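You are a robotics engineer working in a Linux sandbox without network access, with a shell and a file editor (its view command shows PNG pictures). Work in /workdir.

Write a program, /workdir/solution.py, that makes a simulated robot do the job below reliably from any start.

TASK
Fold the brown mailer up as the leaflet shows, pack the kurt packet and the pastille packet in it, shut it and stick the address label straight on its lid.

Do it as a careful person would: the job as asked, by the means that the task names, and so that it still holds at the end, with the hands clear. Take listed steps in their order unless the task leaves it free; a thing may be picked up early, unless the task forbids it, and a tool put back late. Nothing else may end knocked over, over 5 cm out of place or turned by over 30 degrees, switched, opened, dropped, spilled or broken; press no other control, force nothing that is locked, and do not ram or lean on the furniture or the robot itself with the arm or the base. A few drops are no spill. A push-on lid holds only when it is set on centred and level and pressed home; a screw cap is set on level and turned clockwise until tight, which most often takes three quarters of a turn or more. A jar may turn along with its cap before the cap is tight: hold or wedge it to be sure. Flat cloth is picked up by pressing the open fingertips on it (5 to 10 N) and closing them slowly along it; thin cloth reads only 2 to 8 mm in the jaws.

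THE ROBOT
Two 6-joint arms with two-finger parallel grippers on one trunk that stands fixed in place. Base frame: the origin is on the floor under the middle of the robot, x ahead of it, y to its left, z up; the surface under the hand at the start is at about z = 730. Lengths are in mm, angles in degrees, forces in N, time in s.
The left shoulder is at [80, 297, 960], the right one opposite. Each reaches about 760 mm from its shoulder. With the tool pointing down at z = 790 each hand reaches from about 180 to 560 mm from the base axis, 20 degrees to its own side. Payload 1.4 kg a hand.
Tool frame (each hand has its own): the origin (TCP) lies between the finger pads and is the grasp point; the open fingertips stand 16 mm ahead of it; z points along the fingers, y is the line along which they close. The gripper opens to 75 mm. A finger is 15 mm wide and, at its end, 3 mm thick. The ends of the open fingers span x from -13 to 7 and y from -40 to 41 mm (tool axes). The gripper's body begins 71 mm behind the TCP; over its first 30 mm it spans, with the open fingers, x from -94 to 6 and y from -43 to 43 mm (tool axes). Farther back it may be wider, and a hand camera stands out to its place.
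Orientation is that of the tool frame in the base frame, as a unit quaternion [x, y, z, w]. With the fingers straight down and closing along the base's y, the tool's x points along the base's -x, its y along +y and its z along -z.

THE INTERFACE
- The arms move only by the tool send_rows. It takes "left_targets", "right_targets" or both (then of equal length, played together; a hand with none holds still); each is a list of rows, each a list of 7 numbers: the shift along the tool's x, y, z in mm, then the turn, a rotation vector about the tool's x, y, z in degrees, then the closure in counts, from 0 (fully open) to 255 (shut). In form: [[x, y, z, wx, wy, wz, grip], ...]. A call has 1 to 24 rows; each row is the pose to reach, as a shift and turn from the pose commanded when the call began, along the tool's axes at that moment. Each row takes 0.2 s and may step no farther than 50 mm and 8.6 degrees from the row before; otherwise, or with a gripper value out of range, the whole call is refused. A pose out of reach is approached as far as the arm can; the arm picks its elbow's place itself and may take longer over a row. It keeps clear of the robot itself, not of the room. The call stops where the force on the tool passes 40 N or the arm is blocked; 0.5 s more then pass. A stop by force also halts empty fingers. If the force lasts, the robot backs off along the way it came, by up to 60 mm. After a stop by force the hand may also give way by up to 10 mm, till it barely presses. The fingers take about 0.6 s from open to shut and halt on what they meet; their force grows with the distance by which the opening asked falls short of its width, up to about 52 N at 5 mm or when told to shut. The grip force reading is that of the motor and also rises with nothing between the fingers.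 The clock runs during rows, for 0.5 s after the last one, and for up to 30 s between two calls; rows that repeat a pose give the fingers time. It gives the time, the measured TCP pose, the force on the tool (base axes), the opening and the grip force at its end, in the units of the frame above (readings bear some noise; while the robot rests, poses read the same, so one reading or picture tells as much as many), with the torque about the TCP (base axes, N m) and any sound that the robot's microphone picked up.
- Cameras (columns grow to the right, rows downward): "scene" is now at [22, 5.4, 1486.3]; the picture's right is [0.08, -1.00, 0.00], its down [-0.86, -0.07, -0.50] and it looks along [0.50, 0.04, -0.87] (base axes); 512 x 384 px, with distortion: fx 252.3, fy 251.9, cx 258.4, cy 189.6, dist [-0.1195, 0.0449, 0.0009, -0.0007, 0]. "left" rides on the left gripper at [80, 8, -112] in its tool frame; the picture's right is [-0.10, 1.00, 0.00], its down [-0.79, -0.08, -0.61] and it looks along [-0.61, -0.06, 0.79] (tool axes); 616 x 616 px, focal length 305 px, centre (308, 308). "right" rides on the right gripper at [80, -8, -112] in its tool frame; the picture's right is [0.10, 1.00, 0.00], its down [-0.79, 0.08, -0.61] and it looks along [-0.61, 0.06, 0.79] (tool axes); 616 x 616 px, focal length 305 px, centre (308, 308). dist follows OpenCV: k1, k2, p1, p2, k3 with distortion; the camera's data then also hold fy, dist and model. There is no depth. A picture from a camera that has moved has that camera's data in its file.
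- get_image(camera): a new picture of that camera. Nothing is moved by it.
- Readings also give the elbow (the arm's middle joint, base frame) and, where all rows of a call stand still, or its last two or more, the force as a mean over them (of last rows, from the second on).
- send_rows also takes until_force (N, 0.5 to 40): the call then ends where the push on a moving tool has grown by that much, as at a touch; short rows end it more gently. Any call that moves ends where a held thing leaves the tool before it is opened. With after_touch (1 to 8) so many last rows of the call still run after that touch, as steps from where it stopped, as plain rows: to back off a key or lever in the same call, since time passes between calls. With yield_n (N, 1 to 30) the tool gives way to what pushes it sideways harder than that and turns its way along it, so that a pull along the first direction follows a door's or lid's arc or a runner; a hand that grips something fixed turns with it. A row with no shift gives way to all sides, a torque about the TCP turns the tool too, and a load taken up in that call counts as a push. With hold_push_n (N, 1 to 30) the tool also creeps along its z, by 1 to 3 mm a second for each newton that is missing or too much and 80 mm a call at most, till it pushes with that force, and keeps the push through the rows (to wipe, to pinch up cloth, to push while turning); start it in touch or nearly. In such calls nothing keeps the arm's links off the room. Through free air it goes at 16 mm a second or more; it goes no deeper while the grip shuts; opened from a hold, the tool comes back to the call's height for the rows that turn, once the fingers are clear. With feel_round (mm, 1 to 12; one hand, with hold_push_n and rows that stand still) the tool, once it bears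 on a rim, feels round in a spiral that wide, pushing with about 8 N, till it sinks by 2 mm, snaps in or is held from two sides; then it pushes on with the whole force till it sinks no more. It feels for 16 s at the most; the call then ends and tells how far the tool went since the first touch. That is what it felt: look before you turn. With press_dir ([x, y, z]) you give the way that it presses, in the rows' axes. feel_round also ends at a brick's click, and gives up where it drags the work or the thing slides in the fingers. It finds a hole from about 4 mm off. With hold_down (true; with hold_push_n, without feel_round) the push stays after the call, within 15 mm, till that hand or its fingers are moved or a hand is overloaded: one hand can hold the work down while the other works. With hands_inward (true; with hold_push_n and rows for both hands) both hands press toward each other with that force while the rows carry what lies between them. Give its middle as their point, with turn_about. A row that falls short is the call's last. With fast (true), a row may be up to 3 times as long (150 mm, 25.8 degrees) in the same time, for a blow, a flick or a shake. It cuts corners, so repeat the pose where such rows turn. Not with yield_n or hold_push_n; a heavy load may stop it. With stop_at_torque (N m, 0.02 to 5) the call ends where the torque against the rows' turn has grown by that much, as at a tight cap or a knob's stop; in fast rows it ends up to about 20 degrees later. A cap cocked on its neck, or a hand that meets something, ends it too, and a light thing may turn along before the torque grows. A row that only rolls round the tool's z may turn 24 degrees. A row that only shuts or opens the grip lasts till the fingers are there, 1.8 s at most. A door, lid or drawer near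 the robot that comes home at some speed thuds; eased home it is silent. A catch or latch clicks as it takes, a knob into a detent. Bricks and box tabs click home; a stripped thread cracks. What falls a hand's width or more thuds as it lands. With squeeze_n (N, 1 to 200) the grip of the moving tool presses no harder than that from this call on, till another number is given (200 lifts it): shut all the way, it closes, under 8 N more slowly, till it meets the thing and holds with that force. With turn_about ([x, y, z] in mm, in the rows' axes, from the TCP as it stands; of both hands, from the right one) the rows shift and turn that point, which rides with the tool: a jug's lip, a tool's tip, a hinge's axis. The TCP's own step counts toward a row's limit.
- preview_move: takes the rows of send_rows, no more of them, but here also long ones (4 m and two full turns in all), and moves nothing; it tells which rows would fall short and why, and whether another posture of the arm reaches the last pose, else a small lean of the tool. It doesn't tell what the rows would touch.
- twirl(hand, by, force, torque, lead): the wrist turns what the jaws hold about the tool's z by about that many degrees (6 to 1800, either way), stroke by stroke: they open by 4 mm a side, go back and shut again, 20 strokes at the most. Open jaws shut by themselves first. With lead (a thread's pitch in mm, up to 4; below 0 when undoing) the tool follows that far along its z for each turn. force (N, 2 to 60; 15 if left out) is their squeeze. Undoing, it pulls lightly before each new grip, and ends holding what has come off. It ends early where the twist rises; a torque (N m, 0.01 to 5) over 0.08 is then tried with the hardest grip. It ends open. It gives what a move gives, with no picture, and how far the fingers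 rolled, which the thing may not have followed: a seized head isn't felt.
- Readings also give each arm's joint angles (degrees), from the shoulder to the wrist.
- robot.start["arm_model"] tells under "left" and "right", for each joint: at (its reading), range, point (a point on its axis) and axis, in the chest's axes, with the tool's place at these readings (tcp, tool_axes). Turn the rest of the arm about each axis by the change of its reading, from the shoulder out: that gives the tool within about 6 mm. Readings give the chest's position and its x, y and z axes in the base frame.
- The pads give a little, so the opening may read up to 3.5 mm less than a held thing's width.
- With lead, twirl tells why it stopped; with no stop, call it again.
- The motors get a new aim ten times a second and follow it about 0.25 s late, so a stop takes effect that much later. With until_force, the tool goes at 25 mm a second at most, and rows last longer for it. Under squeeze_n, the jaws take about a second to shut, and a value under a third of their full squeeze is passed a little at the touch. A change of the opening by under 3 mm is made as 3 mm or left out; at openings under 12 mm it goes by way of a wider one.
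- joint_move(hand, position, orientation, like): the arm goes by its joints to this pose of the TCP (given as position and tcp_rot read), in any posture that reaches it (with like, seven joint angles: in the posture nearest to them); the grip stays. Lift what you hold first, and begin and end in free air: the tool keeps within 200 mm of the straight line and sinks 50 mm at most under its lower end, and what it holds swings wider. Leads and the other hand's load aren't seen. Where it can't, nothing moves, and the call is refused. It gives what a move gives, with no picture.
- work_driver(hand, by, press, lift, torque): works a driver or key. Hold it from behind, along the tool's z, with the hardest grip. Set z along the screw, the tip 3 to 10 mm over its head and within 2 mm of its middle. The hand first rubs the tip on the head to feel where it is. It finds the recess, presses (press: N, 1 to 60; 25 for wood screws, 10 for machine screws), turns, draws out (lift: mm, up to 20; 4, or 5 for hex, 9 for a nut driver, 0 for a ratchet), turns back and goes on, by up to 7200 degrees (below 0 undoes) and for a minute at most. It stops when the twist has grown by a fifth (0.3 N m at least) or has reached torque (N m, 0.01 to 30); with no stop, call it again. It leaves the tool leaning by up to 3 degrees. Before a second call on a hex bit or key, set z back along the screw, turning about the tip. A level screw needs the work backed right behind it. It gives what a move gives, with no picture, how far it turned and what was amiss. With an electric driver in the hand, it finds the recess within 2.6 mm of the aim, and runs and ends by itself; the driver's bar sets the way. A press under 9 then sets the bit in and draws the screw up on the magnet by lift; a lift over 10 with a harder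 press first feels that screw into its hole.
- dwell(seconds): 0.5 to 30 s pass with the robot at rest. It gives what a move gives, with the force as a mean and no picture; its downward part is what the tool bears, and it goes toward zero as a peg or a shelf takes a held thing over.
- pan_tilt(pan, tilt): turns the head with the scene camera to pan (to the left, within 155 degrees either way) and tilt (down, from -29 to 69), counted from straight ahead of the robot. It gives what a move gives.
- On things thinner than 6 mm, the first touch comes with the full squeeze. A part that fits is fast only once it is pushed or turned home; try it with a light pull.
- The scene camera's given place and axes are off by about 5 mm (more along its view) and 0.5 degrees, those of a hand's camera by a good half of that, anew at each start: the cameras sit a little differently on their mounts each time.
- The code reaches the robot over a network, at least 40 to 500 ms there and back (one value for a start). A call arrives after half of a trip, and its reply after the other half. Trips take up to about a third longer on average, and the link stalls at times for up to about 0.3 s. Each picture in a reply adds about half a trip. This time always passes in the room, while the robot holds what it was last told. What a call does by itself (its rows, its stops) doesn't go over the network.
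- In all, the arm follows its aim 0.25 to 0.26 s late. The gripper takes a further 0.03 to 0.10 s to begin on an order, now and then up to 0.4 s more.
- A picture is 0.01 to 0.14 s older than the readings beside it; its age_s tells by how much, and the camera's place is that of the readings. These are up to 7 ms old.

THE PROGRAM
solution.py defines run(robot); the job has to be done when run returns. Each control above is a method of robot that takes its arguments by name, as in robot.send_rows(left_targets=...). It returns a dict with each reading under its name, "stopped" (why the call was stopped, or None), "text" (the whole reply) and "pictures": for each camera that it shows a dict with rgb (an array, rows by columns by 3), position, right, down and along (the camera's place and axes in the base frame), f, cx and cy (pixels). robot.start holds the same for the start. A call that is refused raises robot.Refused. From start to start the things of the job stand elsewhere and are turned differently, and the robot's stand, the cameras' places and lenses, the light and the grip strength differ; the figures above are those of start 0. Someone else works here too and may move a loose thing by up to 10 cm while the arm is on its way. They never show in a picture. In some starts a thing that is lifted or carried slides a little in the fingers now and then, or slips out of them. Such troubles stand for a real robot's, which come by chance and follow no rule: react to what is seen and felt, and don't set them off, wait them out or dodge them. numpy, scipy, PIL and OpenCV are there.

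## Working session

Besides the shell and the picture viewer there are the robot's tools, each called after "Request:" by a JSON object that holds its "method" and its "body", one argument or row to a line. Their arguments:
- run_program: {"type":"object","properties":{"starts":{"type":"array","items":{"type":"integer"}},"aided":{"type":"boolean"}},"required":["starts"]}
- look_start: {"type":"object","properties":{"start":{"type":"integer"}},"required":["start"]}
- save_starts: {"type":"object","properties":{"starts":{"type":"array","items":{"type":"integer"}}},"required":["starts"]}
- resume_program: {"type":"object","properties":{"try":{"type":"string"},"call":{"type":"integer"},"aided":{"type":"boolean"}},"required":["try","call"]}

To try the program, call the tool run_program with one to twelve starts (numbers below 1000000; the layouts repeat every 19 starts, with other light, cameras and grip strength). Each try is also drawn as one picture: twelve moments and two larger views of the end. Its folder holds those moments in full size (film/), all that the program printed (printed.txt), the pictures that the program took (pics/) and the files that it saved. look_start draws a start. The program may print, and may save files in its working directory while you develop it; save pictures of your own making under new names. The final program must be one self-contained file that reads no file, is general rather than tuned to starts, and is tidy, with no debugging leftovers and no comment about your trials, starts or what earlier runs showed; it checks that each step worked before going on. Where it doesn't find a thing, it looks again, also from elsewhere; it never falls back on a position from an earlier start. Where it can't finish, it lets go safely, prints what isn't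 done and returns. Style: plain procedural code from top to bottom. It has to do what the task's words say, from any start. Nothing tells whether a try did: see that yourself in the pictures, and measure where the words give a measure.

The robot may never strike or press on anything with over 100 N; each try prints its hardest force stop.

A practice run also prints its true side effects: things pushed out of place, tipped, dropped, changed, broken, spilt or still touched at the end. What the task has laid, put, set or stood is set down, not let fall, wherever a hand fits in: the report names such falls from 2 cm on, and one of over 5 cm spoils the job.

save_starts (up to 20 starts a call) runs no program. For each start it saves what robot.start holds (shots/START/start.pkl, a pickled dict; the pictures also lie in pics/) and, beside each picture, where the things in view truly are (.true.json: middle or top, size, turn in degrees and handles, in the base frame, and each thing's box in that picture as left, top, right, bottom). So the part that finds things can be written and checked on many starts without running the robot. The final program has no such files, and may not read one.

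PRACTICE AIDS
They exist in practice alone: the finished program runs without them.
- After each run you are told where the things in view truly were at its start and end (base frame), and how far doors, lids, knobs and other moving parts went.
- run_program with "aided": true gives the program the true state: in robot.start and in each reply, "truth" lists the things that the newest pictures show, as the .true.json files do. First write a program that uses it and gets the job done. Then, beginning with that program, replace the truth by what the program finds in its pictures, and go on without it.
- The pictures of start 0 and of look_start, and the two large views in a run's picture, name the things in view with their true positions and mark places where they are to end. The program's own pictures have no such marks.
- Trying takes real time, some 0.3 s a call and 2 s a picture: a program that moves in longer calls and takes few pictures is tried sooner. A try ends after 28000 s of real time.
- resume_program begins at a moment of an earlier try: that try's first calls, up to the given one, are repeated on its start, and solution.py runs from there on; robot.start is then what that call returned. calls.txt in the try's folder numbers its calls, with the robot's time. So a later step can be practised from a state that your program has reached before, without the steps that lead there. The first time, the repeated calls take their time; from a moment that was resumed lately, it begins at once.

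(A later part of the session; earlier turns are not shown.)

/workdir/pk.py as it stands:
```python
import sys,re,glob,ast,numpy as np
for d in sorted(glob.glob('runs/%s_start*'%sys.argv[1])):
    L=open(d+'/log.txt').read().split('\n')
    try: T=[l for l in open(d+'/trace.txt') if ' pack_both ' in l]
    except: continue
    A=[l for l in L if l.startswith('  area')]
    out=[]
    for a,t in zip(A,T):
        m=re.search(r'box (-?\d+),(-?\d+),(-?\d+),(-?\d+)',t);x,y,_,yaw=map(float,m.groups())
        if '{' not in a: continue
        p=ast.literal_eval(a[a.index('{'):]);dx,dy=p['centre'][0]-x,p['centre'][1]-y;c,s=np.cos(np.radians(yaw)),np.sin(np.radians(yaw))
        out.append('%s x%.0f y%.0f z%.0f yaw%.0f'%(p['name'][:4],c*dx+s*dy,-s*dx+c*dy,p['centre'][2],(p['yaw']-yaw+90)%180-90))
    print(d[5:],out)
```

```bash
cd /workdir; sed -n '/CHECKPOINT lockL/,$p' runs/075_start295/log.txt | grep -v "beyond reach" | cut -c1-190 | head -30; for s in 279 280 281 282 284 285 286 287 288 290 295; do echo $s $(grep -h "  ends [-0-9]" runs/075_start$s/log.txt | cut -c1-14) $(grep -h "^ *\(ends\|roll\|let go\|seat\) [lr] " runs/075_start$s/log.txt | awk '{k=($1=="let")?1:0; if($1=="ends") print "B"$8; else print $1,$(2+k),$(5+k)}' ) ; done; python3 pk.py 075
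```

```text
CHECKPOINT lockL 607.1
    {iR1, tL94, feR67, feL90, oL90, oR14, iL86, beR82, beL90}
  LOOK 19 t616 share 0.73 x 439(437) y 183(180) yaw -90(-90)
     roll r t627.4 o-7.8 t155.7 i-2.9 F87.0 B89.0 tab x102.8 z33.0 tip [109  12  30] tilt 3 w17.8 g45 boxtilt 2 z -763 -763 0.0
  FAILED the right hand missed its grip
  LOOK 20 t631 share 0.80 x 434(433) y 204(205) yaw -91(-91) right outer 32(18) right top 45(84) right inner 52(2) front 81(81) back 90(90)
  FAILED lock
  LOOK 21 t640 share 0.89 x 436(435) y 182(183) yaw -90(-90)
     roll r t649.8 o7.2 t44.6 i1.7 F81.5 B89.5 tab x202.7 z65.8 tip [93 29 22] tilt 0 w0.0 g39 boxtilt 0 z -763 0.0 0.0
  FAILED the right hand missed its grip
  LOOK 22 t653 share 0.87 x 432(431) y 189(188) yaw -93(-93) right outer 17(7) right top 40(83) right inner 38(2) front 83(83) back 89(89)
  FAILED lock
  LOOK 23 t662 share 0.84 x 438(436) y 185(184) yaw -90(-90)
     roll r t672.3 o9.7 t83.7 i1.6 F91.2 B89.5 tab x154.4 z82.2 tip [96 17 13] tilt 1 w0.6 g50 boxtilt 0 z 0.0 -763 0.0
  FAILED the right hand missed its grip
  LOOK 24 t676 share 0.79 x 442(440) y 190(188) yaw -88(-88) right outer 8(10) right top 58(84) right inner 20(2) front 82(82) back 88(88)
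  FAILED lock
  LOOK 25 t685 share 0.75 x 439(437) y 186(185) yaw -90(-90)
     roll r t695.1 o6.9 t83.3 i1.6 F82.5 B87.0 tab x158.7 z79.3 tip [90 17 11] tilt -0 w0.6 g49 boxtilt 0 z -763 0.0 0.0
  FAILED the right hand missed its grip
  LOOK 26 t699 share 0.88 x 439(438) y 188(186) yaw -89(-89) right outer 5(7) right top 76(83) right inner 10(2) front 82(82) back 87(87)
  FAILED lock
  LOOK 27 t708 share 0.90 x 439(437) y 187(185) yaw -90(-90)
     roll r t717.6 o2.0 t82.7 i1.6 F82.3 B87.0 tab x165.9 z73.8 tip [96 25  9] tilt -0 w0.0 g36 boxtilt 0 z -763 0.0 0.0
  FAILED the right hand missed its grip
  LOOK 28 t721 share 0.93 x 440(439) y 189(188) yaw -89(-89) right outer -1(2) right top 75(83) right inner 12(2) front 81(81) back 87(87)
  FAILED lock
  LOOK 29 t730 share 0.89 x 438(437) y 185(184) yaw -90(-90)
     roll r t739.7 o3.2 t82.7 i1.6 F80.6 B87.2 tab x164.4 z75.2 tip [98 23  7] tilt -0 w0.0 g38 boxtilt 0 z -763 0.0 0.0
  FAILED the right hand missed its grip
279 ends 5 3.449 BB88.8 roll l t80.1 let l t92.4 seat l t94.0 roll r t73.2 let r t92.6 seat r t93.6
280 ends 5 2.605 BB38.2 roll l t71.0 let l t89.8 seat l t94.3 roll r t72.3 let r t91.8 seat r t93.5
281 ends 5 2.783 BB40.5 roll l t75.3 let l t92.9 seat l t93.3 roll r t70.8 let r t92.3 seat r t94.2
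282 ends 5 4.963 BB40.5 roll l t78.9 let l t91.7 seat l t93.5 roll r t75.5 let r t90.7 seat r t93.1
284 ends 5 -1.76 ends 9 -1.22 ends -4 -1.8 BB38.3 BB38.3 BB38.3 roll l t70.9 let l t90.6 seat l t94.8 roll r t71.2 let r t90.0 seat r t92.0
285 ends 5 2.563 BB38.9 roll l t70.3 let l t92.0 seat l t93.5 roll r t70.6 let r t91.4 seat r t93.3
286 ends 5 2.966 BB40.0 roll l t71.5 let l t92.6 seat l t94.6 roll r t72.1 let r t91.3 seat r t93.2
287 ends 5 2.161 BB40.0 roll l t74.3 let l t93.3 seat l t94.8 roll r t70.3 let r t92.4 seat r t93.6
288 ends 5 2.786 BB38.3 roll l t76.3 let l t92.7 seat l t93.3 roll r t70.1 let r t89.8 seat r t93.6
290 ends 5 2.348 BB38.2 roll l t69.7 let l t81.4 seat l t94.8 roll r t74.8 let r t91.6 seat r t94.6
295 ends 5 4.962 ends 5 0.173 ends 9 -0.12 ends -4 0.03 BB38.5 roll l t70.8 let l t42.8 BB49.8 BB49.8 BB49.8 roll l t71.0 let l t77.9 seat l t88.6 roll r t155.7 roll r t44.6 roll r t83.7 roll r t83.3 roll r t82.7 roll r t82.7
075_start279 ['kurt x-25 y10 z743 yaw0', 'past x35 y9 z742 yaw-2']
075_start280 ['kurt x-24 y10 z743 yaw-2', 'past x36 y8 z742 yaw-2']
075_start281 ['kurt x-26 y12 z743 yaw-1', 'past x37 y9 z742 yaw-1']
075_start282 ['kurt x-25 y12 z743 yaw-1', 'past x38 y10 z742 yaw0']
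075_start283 []
075_start284 ['kurt x-26 y12 z743 yaw0', 'past x33 y9 z742 yaw0']
075_start285 ['kurt x-22 y11 z743 yaw-1', 'past x37 y9 z742 yaw-3']
075_start286 ['kurt x-23 y12 z743 yaw0', 'past x37 y10 z742 yaw-2']
075_start287 ['kurt x-26 y10 z743 yaw-1', 'past x35 y9 z742 yaw-1']
075_start288 ['kurt x-26 y12 z743 yaw-1', 'past x36 y10 z742 yaw0']
075_start290 ['kurt x-27 y13 z743 yaw0', 'past x35 y9 z742 yaw0']
075_start295 []
```

```bash
cd /workdir && ls && cat src/h_pack.py
```

```text
__pycache__
ck
ed.py
exp.py
exp_steps.py
exp_sweep.py
exp_trial.py
geo.py
kin.py
lg.sh
lib0.py
lib1.py
mk.sh
mocks.sh
mont.py
pics
pk.py
plot.py
runs
shots
sm.sh
solution.py
src
start0
tr.sh
v
vis.py


# ---------------------------------------------------------------- packing and shutting

def packet_grip(name):
    """The best grip across a packet's width, a little short of its middle, and the room that it has."""
    packet, other = S.things[name], S.things[PACKETS[1 - PACKETS.index(name)]]
    near = np.vstack([laid(outline(S.box), place_of(S.box)), laid(np.mgrid[-25:26:25, -50:51:20].reshape(2, -1).T, np.r_[other.top[:2], other.yaw])])
    fingers = laid(np.mgrid[-45:46:90, -30:31:15].reshape(2, -1).T, np.r_[packet.top[:2], packet.yaw])
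    grips = []
    for heading in packet.yaw + vec(90, -90):
        for angle in (25, 12):
            R = lean(heading, angle)
            p = touching(np.r_[packet.top[:2] + 17 * vec(cos(heading), sin(heading)), TABLE + 3], R)
            grips.append((p, R, min(15, cKDTree(near).query(fingers)[0].min() - 20, *(room('left', p + z * UP, R, 75) for z in (10, 90)))))
    return max(grips, key=lambda grip: grip[2])


def take_packet(name):
    """Grips a packet and lifts it, first sliding it to where there is room for that; False if it isn't held then."""
    size = LOOKS[name].width
    seek(name, 'left')
    for _ in range(3):
        p, R, spare = packet_grip(name)
        if spare > 0:
            break
        shove(name, parking_spot(name, laid(outline(S.box, [(x, y) for x in (-150, -200) for y in (-60, 0, 60)]), place_of(S.box)), True)[0])
    fly({'left': route('left', p + 40 * UP, R, opening=75, over=TABLE + 100)})
    move({'left': [way(p + 15 * UP, R), way(p, R, step=8, hold=1), way(p, R, opening=0, hold=5)]}, squeeze_n=25)
    say('  grip', width('left'), p, S.last['left_gripper_force'])
    move({'left': [way(p + 10 * UP, R), way(p + 95 * UP, R, hold=1)]})
    return abs(width('left') - size) < 7


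def put_packet(name, x):
    """Sets the held packet down on the mailer's floor, against the back wall to leave room for the tuck; False if it was lost on the way."""
    R, size = lean(S.box['yaw'] - 90, np.degrees(np.arccos(-stay('left').R[2, 2]))), LOOKS[name].width
    p = touching(at(x, 0, CARD + 3), R)
    move({'left': route('left', at(-210, -35, 100), R)[:-1] + [way(at(x, -27, 100), R, step=40), way(at(x, -17, 85), R, hold=1)]})
    move({'left': [way(at(x, -12, 60), R, step=15), way(p + along(0, -12, 9), R, step=15), way(p + 6 * UP, R, step=5), way(p, R, step=3), way(p, R, -3 * UP, hold=1)]})
    held = abs(width('left') - size) < 7;say('  at release', width('left'))
    move({'left': [way(p, R, opening=size + 8, hold=2), way(p + 30 * UP, R, step=15), way(at(x, -20, 115), R, hold=1)]}, squeeze_n=200)
    return held


def redness_inside():
    """The redness over the mailer's floor, beyond that of the table, in squares of 4 mm."""
    view, spots = take_view('scene'), np.insert(np.mgrid[-80:81:4, -35:56:4].reshape(2, -1).T, 2, 23, axis=1)
    return sample(view.red, pixels(view, camera_pose(view), on_panel('base', spots))) - table_colour(view)[0]


def lies_outside(name):
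    packet = find_thing(take_view('scene'), name)
    return packet is not None and np.linalg.norm((packet.top - at(0, 0, 0))[:2]) > 110


def pack_both():
    """Lays the packets side by side in the mailer; the pale one and the red one must then show on its brown floor."""
    square_up(PACKING_PLACE)
    floor = np.median(redness_inside())
    for name, x, change in zip(PACKETS, (-29, 33), (-0.33, 0.45)):
        for _ in range(5):
            if name in S.handled:
                break
            set_down = False
            try:
                if take_packet(name):
                    set_down = put_packet(name, x)
                else:
                    move({'left': stay('left', opening=75, hold=2)}, squeeze_n=200)
            except Stopped:
                recover()
            fly({'left': [way(at(-200, -40, 130), stay('left').R, step=60)]})
            look()
            area = 16 * ((redness_inside() - floor) / change > 1).sum();say('  area', name, area, set_down, truth().get(name))
            if area > 2200 and (set_down or area > 3400 and not lies_outside(name)):
                S.things[name] = SimpleNamespace(top=at(x, 6, CARD + LOOKS[name].height), yaw=S.box['yaw'])
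                S.handled.add(name)
        if name not in S.handled:
            raise GiveUp('the %s is not in the mailer' % name)


def on_flap(name, p, toward, camera, **angles):
    """A pinch at this point of a panel, with the fingers along one way in the panel and the camera to another."""
    T = frames({**S.box, **angles})[name]
    return apply(T, (*p, CARD / 2)), T[:3, :3] @ tool(toward, np.cross(toward, camera))


def on_wing(h, wing, lid, clear=0.0, down=0.0, **more):
    s = ACROSS[h]
    p, R = on_flap(h + ' wing', (s * 127, 208), vec(-s * sin(37), -cos(37), 0), vec(s, 0, 0), lid=lid, **{h + ' wing': wing})
    return way(p - clear * R[:, 2], R, -down * UP, swing=8.3, **more)


def leave_wing(h, lid):
    last = on_wing(h, 84, lid - 8, 50)
    return [on_wing(h, 84, lid, down=2), on_wing(h, 84, lid, opening=24, hold=2), on_wing(h, 86, lid - 3, 28), last,
            way(last.p + along(60 * ACROSS[h], 0, 20), last.R)]


def fold_wings():
    """Pinches both wings of the lid, turns them in and lowers the lid till they are between the side walls."""
    start, bent = S.box['lid'], {h: min(S.box[h + ' wing'], 70) for h in SIDE}
    first = {h: on_wing(h, bent[h], start) for h in SIDE}
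    fly({h: route(h, w.p + along(55 * ACROSS[h] * cos(bent[h]), -55 * sin(bent[h]), 10), w.R, opening=50) for h, w in first.items()})
    move({h: [on_wing(h, bent[h], start, hold=1), on_wing(h, bent[h], start, opening=0, hold=3)] for h in SIDE})
    for h in SIDE:
        check_grip(h, CARD)
    move({h: [on_wing(h, a, 0, down=1.5) for a in np.linspace(bent[h] + 4, 94, 14)] + [on_wing(h, 94, 0, down=2, hold=1)] for h in SIDE})
    move({h: [on_wing(h, 94, a, down=np.interp(a, (0, 25), (2, 4))) for a in (4, 9, 14, 19, 24, 29, 34, 38, 42, 42)] for h in SIDE})
    S.box.update({'lid': 42, 'left wing': 88, 'right wing': 88})


def refold_wings():
    fold_wings()
    move({h: leave_wing(h, 42) for h in SIDE})


def by_tuck(skew, tuck, lid=42, clear=0.0, force=(0, 0, 0), **more):
    """The right hand's pinch on its end of the tuck."""
    p, R = on_flap('tuck', (62, 284), vec(-sin(skew), -cos(skew), 0), vec(-1, 0, 0), lid=lid, tuck=tuck)
    return way(p - clear * R[:, 2], R, along(*force), swing=8.3, **more)


def take_tuck(skew, tuck, lid):
    first = by_tuck(skew, tuck, lid, 70)
    fly({'right': route('right', first.p, first.R, opening=70)})
    move({'right': [by_tuck(skew, tuck, lid, 30), by_tuck(skew, tuck, lid, hold=1), by_tuck(skew, tuck, lid, opening=0, hold=3)]})
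    check_grip('right', CARD)


def leave_tuck(skew, tuck, lid):
    return [by_tuck(skew, tuck, lid), by_tuck(skew, tuck, lid, opening=45, hold=2), by_tuck(skew, tuck, lid, 70)]


def bend_tuck():
    """The right hand goes over from its wing to the tuck, draws the lid down by it and bends it as far as the wrist goes."""
    def farthest(skew):
        return next(a for a in range(0, 71, 2) if a == 70 or margin_of('right', by_tuck(skew, a, 38)) < 4)

    skew = max(range(56, 79, 2), key=farthest)
    most = farthest(skew);say('  most',most,skew)
    move({'right': leave_wing('right', 42), 'left': [on_wing('left', 90, 42, down=4), on_wing('left', 87, 42, down=6)]})
    take_tuck(skew, 0, 42)
    move({'left': leave_wing('left', 42), 'right': [by_tuck(skew, 0, force=(0, 0, -1.5))]})
    ways = [by_tuck(skew, tuck, lid, force=(0, 0, -down))
            for tuck, lid, down in ((0, 47, 2), (0, 53, 2.5), (-1, 59, 3), (-2, 64, 3), (-3, 68, 3), (-3, 68, 3), (0, 61, 1.5), (3, 53, 0.7), (6, 45, 0.7))]
    ways += [by_tuck(skew, a, np.interp(a, (0, 30), (42, 38)), force=(0, min(a / 30, 0.7), -0.7)) for a in np.r_[np.linspace(10, most, 8), most, most]]
    ways += [by_tuck(skew, tuck, lid, force=(0, 0, -down)) for tuck, lid, down in ((most - 10, 40, 1), (32, 45, 1.5), (26, 49, 1.5), (23, 47, 0))]
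    move({'right': ways + leave_tuck(skew, 22, 43)})


def upright(h, forward, aside):
    """A tool that closes from the mailer's front to its back; its top leans to the front and to its own side."""
    return turn(along(forward, 0, 0)) @ lean(S.box['yaw'] + 90 + 90 * SIDE[h], aside)


def behind_lid(push=0.0, clear=0.0):
    """The left hand's shut fingertips against the back wall, under the lid's hinge."""
    R = upright('left', 0, 48) @ rz(-40)
    return way(pushing(at(-2 * clear, 68 + min(0.7 * clear, 14), 48 + 0.8 * clear), R, along(0, -1, 0)), R, push * along(0, -1, -0.4), point=TIP)


def backed(approach, ways, leaving):
    """The right hand goes these ways at the tuck while the left hand keeps the mailer from sliding back."""
    first, aside = approach[0], behind_lid(clear=65)
    fly({'right': route('right', first.p, first.R, opening=first.opening or 0, point=first.point, over=first.p[2]),
         'left': route('left', aside.p, aside.R, opening=0)})
    move({'left': [behind_lid(clear=gap) for gap in (50, 35, 20, 10, 4, 0)], 'right': approach}, snaps=2);S.trace=6*(start_no()%2)*(len(ways)>20);S.both=1
    move({'right': ways, 'left': [behind_lid(max(0, 0.85 * w.force @ along(0, 1, 0))) for w in ways]}, snaps=3);S.trace=0;both('done');S.both=0
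    move({'right': leaving, 'left': [behind_lid(clear=gap) for gap in (8, 20, 35, 50, 65)]}, snaps=2);both('left')


def curl_tuck():
    """The sloping back of the fingers bends the tuck far under."""
    def on_edge(tuck, push=0.0, clear=0.0):
        lid = np.interp(tuck, (25, 90), (S.box['lid'] - 2, 44))
        slope = np.interp(lid + tuck, (105, 130, 165), (42, 35, 20))
        R, normal = turn(along(42 - slope, 0, 0)) @ turn(along(0, 12, 0)) @ rz(S.box['yaw'] + 90) @ DOWN, along(0, cos(slope), -sin(slope))
        back = np.interp(tuck, (20, 50, 124), (20, 25, 19))
        return way(on_panel('tuck', (3, 308, 0), lid=lid, tuck=tuck) - clear * normal, R, push * normal, point=(-9 - 0.81 * back, 0, 16 - back))

    start = min(S.box['tuck'], 25)
    steps = [(25, 1), (32, 3.5), (40, 5.2), (48, 6.5), (56, 6.8), (65, 5.8), (75, 4.8), (85, 4.2), (95, 3.9), (105, 3.8), (115, 3.9),
             (124, 4), (124, 4), (124, 4), (110, 2.3), (92, 1), (74, 0), (60, 0)]
    backed([on_edge(start, clear=clear) for clear in (36, 30, 18, 9, 3, 0)], [on_edge(*step) for step in steps],
           [on_edge(55, clear=12), on_edge(45, clear=35)])


def tuck_in():
    """One finger keeps the tuck bent under while the other lowers the lid, till the tuck is behind the front wall."""
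    lid_rests, tuck_rests = S.box['lid'], min(S.box['tuck'], 62)

    def astride(lid, tuck, press=0.0, clear=0.0):
        T = frames({**S.box, 'lid': lid, 'tuck': tuck})
        front, back = apply(T['tuck'], (2, 293, -clear)), apply(T['lid'], (2, 214, 0))
        span = back - front
        R = upright('right', max(22, np.degrees(np.arctan2(span[2], span @ along(0, 1, 0)))), 18)
        closing = R[:, 1] * np.sign(R[:, 1] @ span)
        opening = min(72, span @ closing + np.interp(tuck, (70, 105), (10, 0)))
        push = np.clip(0.08 * (tuck - tuck_rests), 0, 4.5)
        return way(front + closing * opening / 2, R, push * T['tuck'][:3, 2] + press * T['lid'][:3, 2], opening=opening, point=TIP, swing=8.3)

    def on_lid(forward, opening, push=0.0, press=0.0, clear=0.0):
        T, R = frames({**S.box, 'lid': 75})['lid'], upright('right', forward, 18)
        return way(apply(T, (2, 212, -clear)), R, along(0, push, 0) + press * T[:3, 2],
                   opening=opening, point=finger(R, along(0, 1, 0), opening), swing=8.3)

    high = np.clip(lid_rests + 12, 45, 52)
    ways = [astride(np.interp(a, (tuck_rests, 90), (lid_rests, high)), a, max(0, a - 90) / 12) for a in np.linspace(tuck_rests + 4, 108, 7)]
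    ways += [astride(lid, 113, press) for lid, press in ((high + 1, 2.5), (54, 3.3), (57, 4), (60, 4.8), (63, 5.6), (66, 6.3), (69, 7), (72, 7.3), *[(74, 7.5)] * 3)]
    first = astride(lid_rests, tuck_rests, clear=12)
    backed([way(first.p - gap * first.R[:, 2], first.R, opening=first.opening, point=TIP) for gap in (45, 30, 15, 5, 0)] + [astride(lid_rests, tuck_rests)],
           ways + [on_lid(*step) for step in ((37, 49, 3.5, 6), (29, 49, 2.3, 4.7), (21, 49, 1, 3.7), (14, 53, 0, 3.2), *[(14, 62, 0, 3.2)] * 2)],
           [on_lid(14, 62, clear=clear) for clear in (0, 15, 40, 65)])


def press_home():
    """The left hand's shut fingertips press on the middle of the lid."""
    def on_lid(lid, down=0.0, clear=0.0):
        T, R = frames({**S.box, 'lid': lid})['lid'], upright('left', 0, 38)
        return way(pushing(apply(T, (-8, 189, -clear)), R, T[:3, 2]), R, -down * UP, point=TIP)

    start = min(S.box['lid'], 75)
    above = on_lid(start, clear=30)
    fly({'left': route('left', above.p, above.R, opening=0, over=above.p[2]) + [on_lid(start, clear=10)], 'right': ready('right')})
    move({'left': [on_lid(start, 1), on_lid(start + 2, 4)] + [on_lid(*step) for step in ((78, 7), (82, 9), (86, 10), (90, 11), *[(90, 13)] * 4)]})
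    move({'left': unpin('left', 70)})
    fly({'left': ready('left')})
```

```bash
cd /workdir && cat src/j_run.py && cat src/dev.py && cat exp.py
```

```text
# ---------------------------------------------------------------- the job

def attempt(step, outcomes, least, tries=3, **spread):
    """Does a step till a look shows that no angle is less than its least; outcomes holds the angles that it may leave."""
    for _ in range(tries):
        before = {name: S.box[name] for name in outcomes[0]}
        try:
            step()
        except Stopped as e:
            recover();say('  FAILED',e)
        look(*outcomes, before, **spread)
        if all(S.box[name] >= angle for name, angle in least.items()):
            return True
        say('  FAILED', {name: round(S.box[name]) for name in least})
    return False


def insist(done, trouble):
    if not done:
        raise GiveUp(trouble)


def front_wall_up():
    for least in (52, 62, 68):
        lift_lid_end(least)
        if attempt(raise_front, [{'front': 68}], {'front': 55}, 1 + (least == 68), front=6, lid=3):
            return
    raise GiveUp('the front wall stays down')


def back_wall_up():
    insist(attempt(stand_lid_up, [{'back': 38, 'lid': 5}], {'back': 26}, tuck=2), 'the lid stays down')
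    insist(attempt(raise_back, [{'back': 47, 'lid': 2}], {'back': 39}, tuck=2) or S.box['back'] > 33, 'the back wall stays down')


def ears_and_side_up(h):
    ears, outer = [h + ' front ear', h + ' back ear'], h + ' outer'
    outcomes = [{**dict(zip(ears, angles)), 'front': 52, 'back': 34} for angles in ((87, 87), (87, 0), (0, 87))]
    insist(attempt(lambda: fold_ears(h), outcomes, dict.fromkeys(ears, 74)) or min(S.box[ear] for ear in ears) > 60, 'an ear stays out')
    S.box.update(dict.fromkeys(ears, 87))
    if h == 'right' and abs(S.place_for['ears'][1] - S.place_for[h][1]) > 10:
        bring_to('left', S.place_for[h])
    insist(attempt(lambda: raise_side(h), [{outer: 39, 'front': 68, 'back': 39}], {outer: 24}, x=8, y=8), 'a side wall stays down')


def lock(h, step):
    """Rolls a side wall over till it stands by itself, then presses its tabs home."""
    names = [h + ' outer', h + ' top', h + ' inner', 'front', 'back']
    rolled, sprung = (90, 85, 93, 87, 89), (50, 33, 70, 68, 42) if h == 'left' else (50, 33, 70, 87, 89)
    stands = False
    for _ in range(6):
        before, again = [S.box[name] for name in names], stands
        try:
            seat_tabs(h) if again else step()
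        except Stopped as e:
            recover();say('  FAILED',e)
        look(*(dict(zip(names, angles)) for angles in (rolled, sprung, before)), x=8, y=8, yaw=4)
        stands = S.box[h + ' outer'] > 80
        if stands and again:
            S.box.update(zip(names, rolled))
            return
        if not stands: say('  FAILED lock')
    raise GiveUp('a side wall would not lock')


def wings_and_tuck():
    square_up(PACKING_PLACE)
    names = ['left wing', 'right wing', 'lid', 'tuck']
    outcomes = [dict(zip(names, angles)) for angles in ((87, 87, 41, 20), (55, 55, 10, 0))]
    insist(attempt(lambda: (fold_wings(), bend_tuck()), outcomes, dict(zip(names, (70, 70, 28))), x=8, y=8, yaw=4), 'the wings are not between the walls')
    S.box.update(dict.fromkeys(names[:2], 87))


def lid_shut():
    inside, outside, spread = {'lid': 76, 'tuck': 100}, {'lid': 57, 'tuck': 66}, {'x': 8, 'y': 8, 'yaw': 4}
    for _ in range(9):
        square_up(SHUTTING_PLACE)
        if S.box['lid'] > 82 or S.box['lid'] + S.box['tuck'] > 152:
            if attempt(press_home, [{'lid': 90, 'tuck': 89}, outside], {'lid': 84}, 1, **spread):
                S.box.update(lid=90, tuck=89)
                return
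        elif S.box['lid'] < 30:
            attempt(refold_wings, [{'lid': 41, 'tuck': S.box['tuck']}], {'lid': 30}, 1, **spread)
        elif S.box['tuck'] < 40:
            attempt(curl_tuck, [{'lid': 37, 'tuck': 60}], {'tuck': 40}, 1, **spread)
        else:
            attempt(tuck_in, [inside, outside], {'lid': 66}, 1, **spread)
    raise GiveUp('the lid would not shut')


def label_on():
    for _ in range(4):
        if 'label' in S.handled:
            fly({h: ready(h) for h in SIDE})
            look(x=8, y=8)
            if label_shows():
                press_label()
                return
        square_up(PACKING_PLACE);label_shows()
        grip = take_label()
        look(holding=True)
        S.handled.add('label')
        lay_label(grip)
    raise GiveUp('the label could not be taken')


def hands_clear():
    fly({h: rest(h) for h in SIDE});lab('end')
    insist(label_shows(), 'the label is not on the lid')


STAGES = (('laying the blank ready', get_ready),
          ('raising the front wall', front_wall_up),
          ('raising the back wall', back_wall_up),
          ('turning the mailer', carry_round),
          ('folding the right ears and side', lambda: ears_and_side_up('right')),
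          ('sliding the mailer over', lambda: bring_to('right', S.place_for['left'])),
          ('folding the left ears and side', lambda: ears_and_side_up('left')),
          ('locking the left side', lambda: lock('left', lock_left_side)),
          ('locking the right side', lambda: lock('right', lock_right_side)),
          ('packing', pack_both),
          ('folding the wings and the tuck', wings_and_tuck),
          ('shutting the lid', lid_shut),
          ('sticking the label on', label_on),
          ('the last check', hands_clear))


def do(stage):
    try:
        stage()
    except Stopped as e:
        recover();say('  FAILED stage',e)
        stage()
    anchor()


def run(robot):
    begin(robot)
    for k, (_, stage) in enumerate(STAGES):
        try:
            do(stage)
        except (GiveUp, robot.Refused) as trouble:
            recover()
            print('Gave up: %s. Not done: %s.' % (trouble, ', '.join(name for name, _ in STAGES[k:])))
            return
    print('The mailer is folded, packed, shut and labelled.')

# ---- development helpers
import os,re,pickle,time
np.set_printoptions(precision=1,suppress=True,linewidth=220)
def say(*a):
    open('log.txt','a').write(' '.join(str(x) for x in a)+'\n')
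def note(r):
    extra=[l for l in r['text'].split('\n') if l.strip() and not l.startswith(('time_s','left_','right_','chest','head','stops so','left joints allow','right joints allow'))]
    if extra: say('  TEXT',r['time_s'],[e[:230] for e in extra])
    if r.get('sound') or r.get('sounds'): say('  SOUND',r.get('sound'),r.get('sounds'))
    if 'truth' in r: S.truth=r['truth']
    record(r)
def start_no():
    m=re.search(r'start(\d+)',os.getcwd());return int(m.group(1)) if m else None
def truth(): return {t['name'].replace('brown mailer ',''):t for t in getattr(S,'truth',None) or S.robot.start.get('truth',[])}
def snap(c):
    r=S.robot.get_image(camera=c)
    if 'truth' in r: S.truth=r['truth']
    return r['pictures'][c]
def M(*p): return apply(S.M,p)
def Md(*d): return S.M[:3,:3]@np.array(d,float)
def true_frame():
    m=truth()['brown mailer'];S.M=pose([m['centre'][0],m['centre'][1],730],rz(m['yaw']))
SHORT={'front wall':'F','back wall':'B','lid':'lid','tuck flap':'tuck'}
for _s in('left','right'):
    for _a,_b in(('front ear','fe'),('back ear','be'),('outer wall','o'),('wall top','t'),('inner wall','i'),('lid wing','w')): SHORT[_s+' '+_a]=_b+_s[0].upper()
def angles(): return {SHORT.get(k,k):round(v['now']) for k,v in truth().items() if abs(v.get('now',0))>1}
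def rep(h,tag=''):
    m=truth().get('brown mailer',{})
    say(tag,h[0],'t',S.last['time_s'],'at',apply(inverse(S.M),where(h)),'dq',true_joints(h)-S.arm[h].aim,'F',S.M[:3,:3].T@S.last[h+'_ft_force'],'w',width(h),m.get('centre'),m.get('yaw'),m.get('tilt'),str(angles()).replace("'",''))
def checkpoint(name):
    d={k:v for k,v in vars(S).items() if k not in('robot','views','rounds','overview','fits','found','rec')};d['last']={k:v for k,v in S.last.items() if k!='pictures'}
    pickle.dump(d,open(f'/workdir/ck/{start_no()}_{S.last["time_s"]:.1f}.pkl','wb'));say('CHECKPOINT',name,S.last['time_s'])
def restore(robot):
    import glob
    t=robot.start['time_s']
    if t<0.5: return False
    fs=glob.glob(f'/workdir/ck/{start_no()}_*.pkl');f=min(fs,key=lambda f:(round(abs(float(f.rsplit('_',1)[1][:-4])-t),1),-os.path.getmtime(f)))
    vars(S).update(pickle.load(open(f,'rb')));S.robot=robot;say('RESTORED',f,t);return True
LONG={'front wall':'front','back wall':'back','lid':'lid','tuck flap':'tuck'}
for _s in('left','right'):
    for _a,_b in(('front ear','front ear'),('back ear','back ear'),('outer wall','outer'),('wall top','top'),('inner wall','inner'),('lid wing','wing')): LONG[_s+' '+_a]=_s+' '+_b
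def true_box():
    t=truth();b=dict(getattr(S,'box',None) or flat_blank(0,0,0));m=t.get('brown mailer')
    if m: b.update(x=m['centre'][0],y=m['centre'][1],yaw=m['yaw'])
    b.update({LONG[k]:v['now'] for k,v in t.items() if k in LONG});return b
def draw_fit(view,box,camera=None,size=400):
    camera=camera_pose(view) if camera is None else camera;im=view.rgb.copy();k=3 if view.name=='scene' else 1
    if hasattr(view,'kind'): im[view.kind==0]=im[view.kind==0]//2+[0,0,70]
    e=find_edges(view,camera,box,3) if hasattr(view,'kind') else None
    im=cv2.resize(im,None,fx=k,fy=k,interpolation=cv2.INTER_CUBIC)
    for T,slab in zip(frames(box).values(),SLABS): cv2.polylines(im,[np.rint(((pixels(view,camera,apply(T,slab.mean(0)))+.5)*k-.5).clip(-4000,4000)).astype(np.int32)],True,(255,255,0),1)
    if e:
        for p in e.uv: cv2.circle(im,tuple(np.rint((p+.5)*k-.5).astype(int).tolist()),2,(0,255,0),-1)
    if k==3:
        u,v=((pixels(view,camera,vec(box['x']+30,box['y'],760)))*3).astype(int);u=np.clip(u,308,1228);v=np.clip(v,308,844);im=im[v-308:v+308,u-308:u+308]
    else: im=im[::-1,::-1]
    return cv2.resize(im,(size,size),interpolation=cv2.INTER_AREA)
def sheet(ims,path,cols=4):
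    ims=list(ims)+[ims[0]*0]*(-len(ims)%cols);cv2.imwrite(path,np.vstack([np.hstack(ims[i:i+cols]) for i in range(0,len(ims),cols)])[...,::-1])
def seen(views,spread,share):
    t=true_box();S.nlook=getattr(S,'nlook',0)+1
    say('  LOOK',S.nlook,'t%.0f'%S.last['time_s'],'share %.2f'%share,' '.join('%s %.0f(%.0f)'%(n,S.box[n],t[n]) for n in spread))
    sheet([draw_fit(v,S.box) for v in views],'look%02d.jpg'%S.nlook,len(views))
    pickle.dump(([SimpleNamespace(**{k:x for k,x in vars(v).items() if k not in('red','light','kind')}) for v in views],S.err,S.mount,S.box,t,spread),open('look%02d.pkl'%S.nlook,'wb'))
_move=move
def rel(h): return apply(inverse(frames(S.box)['base']),where(h))
def brief(tag=''):
    m=truth().get('brown mailer',{});B=inverse(frames(S.box)['base'])
    if getattr(S,'slip',0) and m:
        TB=inverse(frames(true_box())['base']);say('    ',tag,*['%s on%s off%s F%s'%(h[0],apply(TB,where(h)).round().astype(int),(where(h)-stay(h).p).round().astype(int),np.round(S.last[h+'_ft_force']).astype(int)) for h in S.moved],m['centre'],m['yaw']);return
    say('   ',tag,'t%.1f'%S.last['time_s'],*['%s aim%s off%s w%.0f'%(h[0],apply(B,stay(h).p).round().astype(int),(B[:3,:3]@(where(h)-stay(h).p)).round().astype(int),width(h))+(' f%s'%(B[:3,:3]@S.last[h+'_ft_force']).round().astype(int) if getattr(S,'forces',0) else '') for h in S.moved[:1]],'box',apply(B,m.get('centre',[0,0,0])).round().astype(int),'%.0f'%wrap(m.get('yaw',0)-S.box['yaw']),' '.join('%s%d'%(k,v) for k,v in sorted(angles().items()) if not getattr(S,'only',None) or re.search(S.only,k)))
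def move(ways,**o):
    k=getattr(S,'trace',0);S.moved=list(ways)
    if not k or o.get('until_force'): return _move(ways,**o)
    ways={h:[SimpleNamespace(**{**vars(w),'hold':0}) for w in(W if isinstance(W,list) else[W]) for _ in range(w.hold+1)] for h,W in ways.items()}
    for i in range(0,max(map(len,ways.values())),k):
        try: _move({h:W[i:i+k] for h,W in ways.items() if W[i:i+k]},**o)
        finally: both('') if getattr(S,'both',0) else brief('row%d'%(i+k))
def get_picture(name): return snap(name)

def friction_reading(h,q):
    T,P,axes=chain(h,q);J=np.linalg.inv(np.hstack([np.cross(axes,T[:3,3]-P)/1000,axes]))[:3]*STIFFNESS*np.radians(PLAY)
    return np.linalg.norm(J@np.array(np.meshgrid(*[[-1,1]]*6)).reshape(6,-1),axis=0).max()
def card_points(box):
    out=[];names=[]
    for (n,p),T in zip(PANELS.items(),frames(box).values()):
        lo,hi=p.outline.min(0),p.outline.max(0);g=np.mgrid[lo[0]:hi[0]:4,lo[1]:hi[1]:4].reshape(2,-1).T
        g=np.array([q for q in g if cv2.pointPolygonTest(p.outline.astype(np.float32),tuple(map(float,q)),False)>=0])
        out.append(apply(T,np.insert(g,2,1.5,axis=1)));names+=[n]*len(g)
    return np.vstack(out),names
def graze(routes,tag,least=6,first=0):
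    if not hasattr(S,'box'): return
    P,names=card_points(S.box);tree=cKDTree(P);bodies={}
    for h,W in routes.items():
        worst=(99,);prev=S.arm[h]
        for i,arm in enumerate(plan_rows(h,W if isinstance(W,list) else [W])):
            for t in(.5,1):
                B=balls(h,prev.aim+(arm.aim-prev.aim)*t,arm.opening)[first:];d,k=tree.query(B[:,:3]);d=d-B[:,3];j=d.argmin()
                g=gap_to_stand(h,balls(h,prev.aim+(arm.aim-prev.aim)*t,arm.opening))-8
                if g<worst[0]: worst=(round(g),'row',i,'stand')
                if d[j]<worst[0]: worst=(round(d[j]),'row',i,'ball',int(j+first),names[k[j]])
            prev=arm
        f=sys._getframe(1)
        while f.f_code.co_name in('move','go','fly'): f=f.f_back
        if worst[0]<least: say('  GRAZE',tag,'t%.0f'%S.last['time_s'],h,f.f_code.co_name,place_of(S.box),*worst)
if 'mock' in os.getcwd():
    _fly=fly;_go=go
    def fly(routes): graze(routes,'fly');_fly(routes)
    def go(ways,**o):
        if not o.get('fast'): graze(ways,'move',4,6)
        for h,W in ways.items():
            rows=plan_rows(h,W if isinstance(W,list) else [W]);w=max((friction_reading(h,a.aim),i) for i,a in enumerate(rows))
            f=sys._getframe(1)
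            while f.f_code.co_name in('move','go','fly'): f=f.f_back
            if w[0]>24: say('  GRAZE friction t%.0f'%S.last['time_s'],'fly' if o.get('fast') else 'move',h,round(w[0]),rows[w[1]].aim.round(),f.f_code.co_name)
        r=_go(ways,**o);g=gap_between(*[balls(h,S.arm[h].aim,S.arm[h].opening) for h in SIDE])
        if g<15: say('  GRAZE arms t%.0f'%S.last['time_s'],round(g),*[rel(h).round() for h in SIDE])
        return r

def fine(h,tag):
    b=true_box();B=inverse(frames(b)['base']);tip=apply(B@frames(b)[h+' inner'],(ACROSS[h]*231.5,33,1.5));z=B[:3,:3]@tool_pose(h,true_joints(h))[:3,2]
    say('    ',tag,h[0],'t%.1f'%S.last['time_s'],'o%.1f t%.1f i%.1f F%.1f B%.1f'%tuple(b[n] for n in(h+' outer',h+' top',h+' inner','front','back')),'tab x%.1f z%.1f'%(abs(tip[0]),tip[2]),'tip',apply(B,where(h)).round().astype(int),'tilt %.0f'%np.degrees(np.arcsin(z[0]*ACROSS[h])),'w%.1f g%.0f'%(width(h),S.last[h+'_gripper_force']),'boxtilt',truth().get('brown mailer',{}).get('tilt'),'z',*[truth().get(n,{}).get('centre',[0]*3)[2]-763 for n in('front wall','back wall','left outer wall')])
def both(tag):
    b=true_box();B=inverse(frames(b)['base'])
    say('    ',tag,'t%.1f'%S.last['time_s'],'B%.1f lid%.1f tuck%.1f wL%.1f wR%.1f'%tuple(b[n] for n in('back','lid','tuck','left wing','right wing')),'box',place_of(b),truth().get('brown mailer',{}).get('centre',[0]*3)[2],truth().get('brown mailer',{}).get('tilt'),*['%s%s off%s rot%s f%s'%(h[0],apply(B,where(h)).round().astype(int),(B[:3,:3]@(where(h)-stay(h).p)).round().astype(int),(B[:3,:3]@turn_of(tool_pose(h,true_joints(h))[:3,:3]@stay(h).R.T)).round().astype(int),(B[:3,:3]@S.last[h+'_ft_force']).round().astype(int)) for h in S.moved[:1]],'w%.1f/%.1f g%.0f'%(width('right'),S.arm['right'].opening,S.last['right_gripper_force']),'dq',joints('right')-S.arm['right'].aim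)

def lab(tag):
    if 'mock' in os.getcwd(): return
    if tag not in('pinched','peeled','over','laid','left go','end'): return
    V=[take_view(n) for n in(('left','scene') if tag in('over','laid') else ('right','scene') if tag in('pinched','peeled') else ('scene',) if tag=='left go' else ('left','right','scene'))]
    pickle.dump(([SimpleNamespace(**{k:x for k,x in vars(v).items() if k not in('red','light','kind')}) for v in V],S.err,S.mount,S.box,truth(),None),open('lab_%s.pkl'%tag,'wb'))
    t=truth().get('address label',{});b=true_box();B=inverse(frames(b)['base']);f=truth().get('label feeder',{})
    say('    LAB',tag,'t%.1f'%S.last['time_s'],t.get('centre'),t.get('yaw'),t.get('tilt'),'on box',apply(B,t.get('centre',[0,0,0])).round(),'%.0f'%wrap(t.get('yaw',0)-b['yaw']),'tip',where('right').round(),(where('right')-stay('right').p).round(),'w%.1f'%width('right'),'f',np.round(S.last['right_ft_force']),'feeder',f.get('centre'),'lid%.1f'%b['lid'],place_of(b))
def profile(tag):
    if 'mock' in os.getcwd(): return
    views=[take_view(n) for n in('scene','left','right')];b,sh=fit_mailer(views,S.box,{'x':5,'y':5,'yaw':3,'lid':8,'tuck':15});t=true_box()
    say('    PROFILE',tag,'share %.2f'%sh,*['%s %.0f(%.0f)'%(n,b[n],t[n]) for n in('x','y','yaw','lid','tuck')])

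import sys
def set_gauge():
    if truth().get('brown mailer'): S.gauge=frames(true_box())['base']@inverse(frames(S.box)['base']);say('gauge',place_of(S.box),place_of(true_box()))
def record(r):
    S.rec=r
_go0=go
def go(ways,**o):
    ok=_go0(ways,**o);m=truth().get('brown mailer')
    if not m or not hasattr(S,'box') or not S.box: return ok
    f=sys._getframe(1)
    while f.f_code.co_name in('move','go','fly'): f=f.f_back
    B=inverse(frames(true_box())['base'])@getattr(S,'gauge',np.eye(4));old=getattr(S,'old_angles',{});A={**old,**{SHORT[k]:round(v['now']) for k,v in truth().items() if k in SHORT}};S.old_angles=A
    I=lambda v:','.join('%d'%round(x) for x in v)
    open('trace.txt','a').write('%.1f %s%s %s box %s,%d,%d %s\n'%(S.last['time_s'],f.f_code.co_name,'' if ok else ' STOP',' '.join('%s %s o%s f%s w%d'%(h[0].upper(),I(apply(B,where(h))),I(B[:3,:3]@(where(h)-stay(h).p)),I(B[:3,:3]@S.last[h+'_ft_force']),width(h)) for h in ways),I(m['centre']),m['yaw'],m.get('tilt',0),' '.join('%s%d'%(k,A.get(k,0)) for k in sorted(set(A)|set(old)) if abs(A.get(k,0)-old.get(k,0))>0)))
    return ok
def hand_points(h,q,opening):
    T=tool_pose(h,q);y=opening/2+3
    P=[(x,v,z) for x in(-94,-44,6) for v in(-43,0,43) for z in(-71,-101)]+[(x,s*y,16) for x in(-9,7) for s in(1,-1)]+[(x,s*(y+8),-30) for x in(-45,7) for s in(1,-1)]
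    B=balls(h,q,opening)[10:]
    return np.vstack([apply(T,P),B[:,:3]-B[:,3:]*UP])
if 'mock' in os.getcwd():
    _go2=go
    def go(ways,**o):
        f=sys._getframe(1)
        while f.f_code.co_name in('move','go','fly'): f=f.f_back
        L=getattr(S,'things',{}).get('label')
        if L is not None and 'right' in ways and f.f_code.co_name not in('take_label','peel','scoop'):
            W=ways['right'];prev=S.arm['right'];P=[]
            for a in plan_rows('right',W if isinstance(W,list) else[W]):
                P+=[hand_points('right',prev.aim+(a.aim-prev.aim)*t,a.opening) for t in(.33,.67,1)];prev=a
            P=np.vstack(P);Q=(P-L.top)@rz(L.yaw)
            d=np.linalg.norm(np.maximum(np.maximum(vec(-60,-26,-75)-Q,Q-vec(60,92,0)),0),axis=1);k=d.argmin()
            if d[k]<22: say('  GRAZE feeder t%.0f'%S.last['time_s'],f.f_code.co_name,'gap',round(d[k]),'at',apply(inverse(frames(S.box)['base']),P[k]).round())
        return _go2(ways,**o)

_recover=recover
def recover():
    S.trace=0;S.both=0;_recover()

NAMES='ready front back carry sideR shift sideL lockL lockR pack wings shut label clear'.split()
STEPS=[(n,f) for n,(_,f) in zip(NAMES,STAGES)]
TRACE={'backed':0}

STOP={}
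def work():
    for k,(name,f) in enumerate(STEPS):
        if k<getattr(S,'stage',0): continue
        S.trace=TRACE.get(name,0);S.only=None
        do(f);S.stage=k+1;checkpoint(name);say('   ',str(angles()).replace("'",'').replace(': ',''))
        if STOP.get(start_no())==name: return
def run(robot):
    begin(robot);restore(robot)
    try: work()
    except (GiveUp,robot.Refused) as e: say('GAVE UP',e,S.last['time_s'],S.last.get('stopped'))
```

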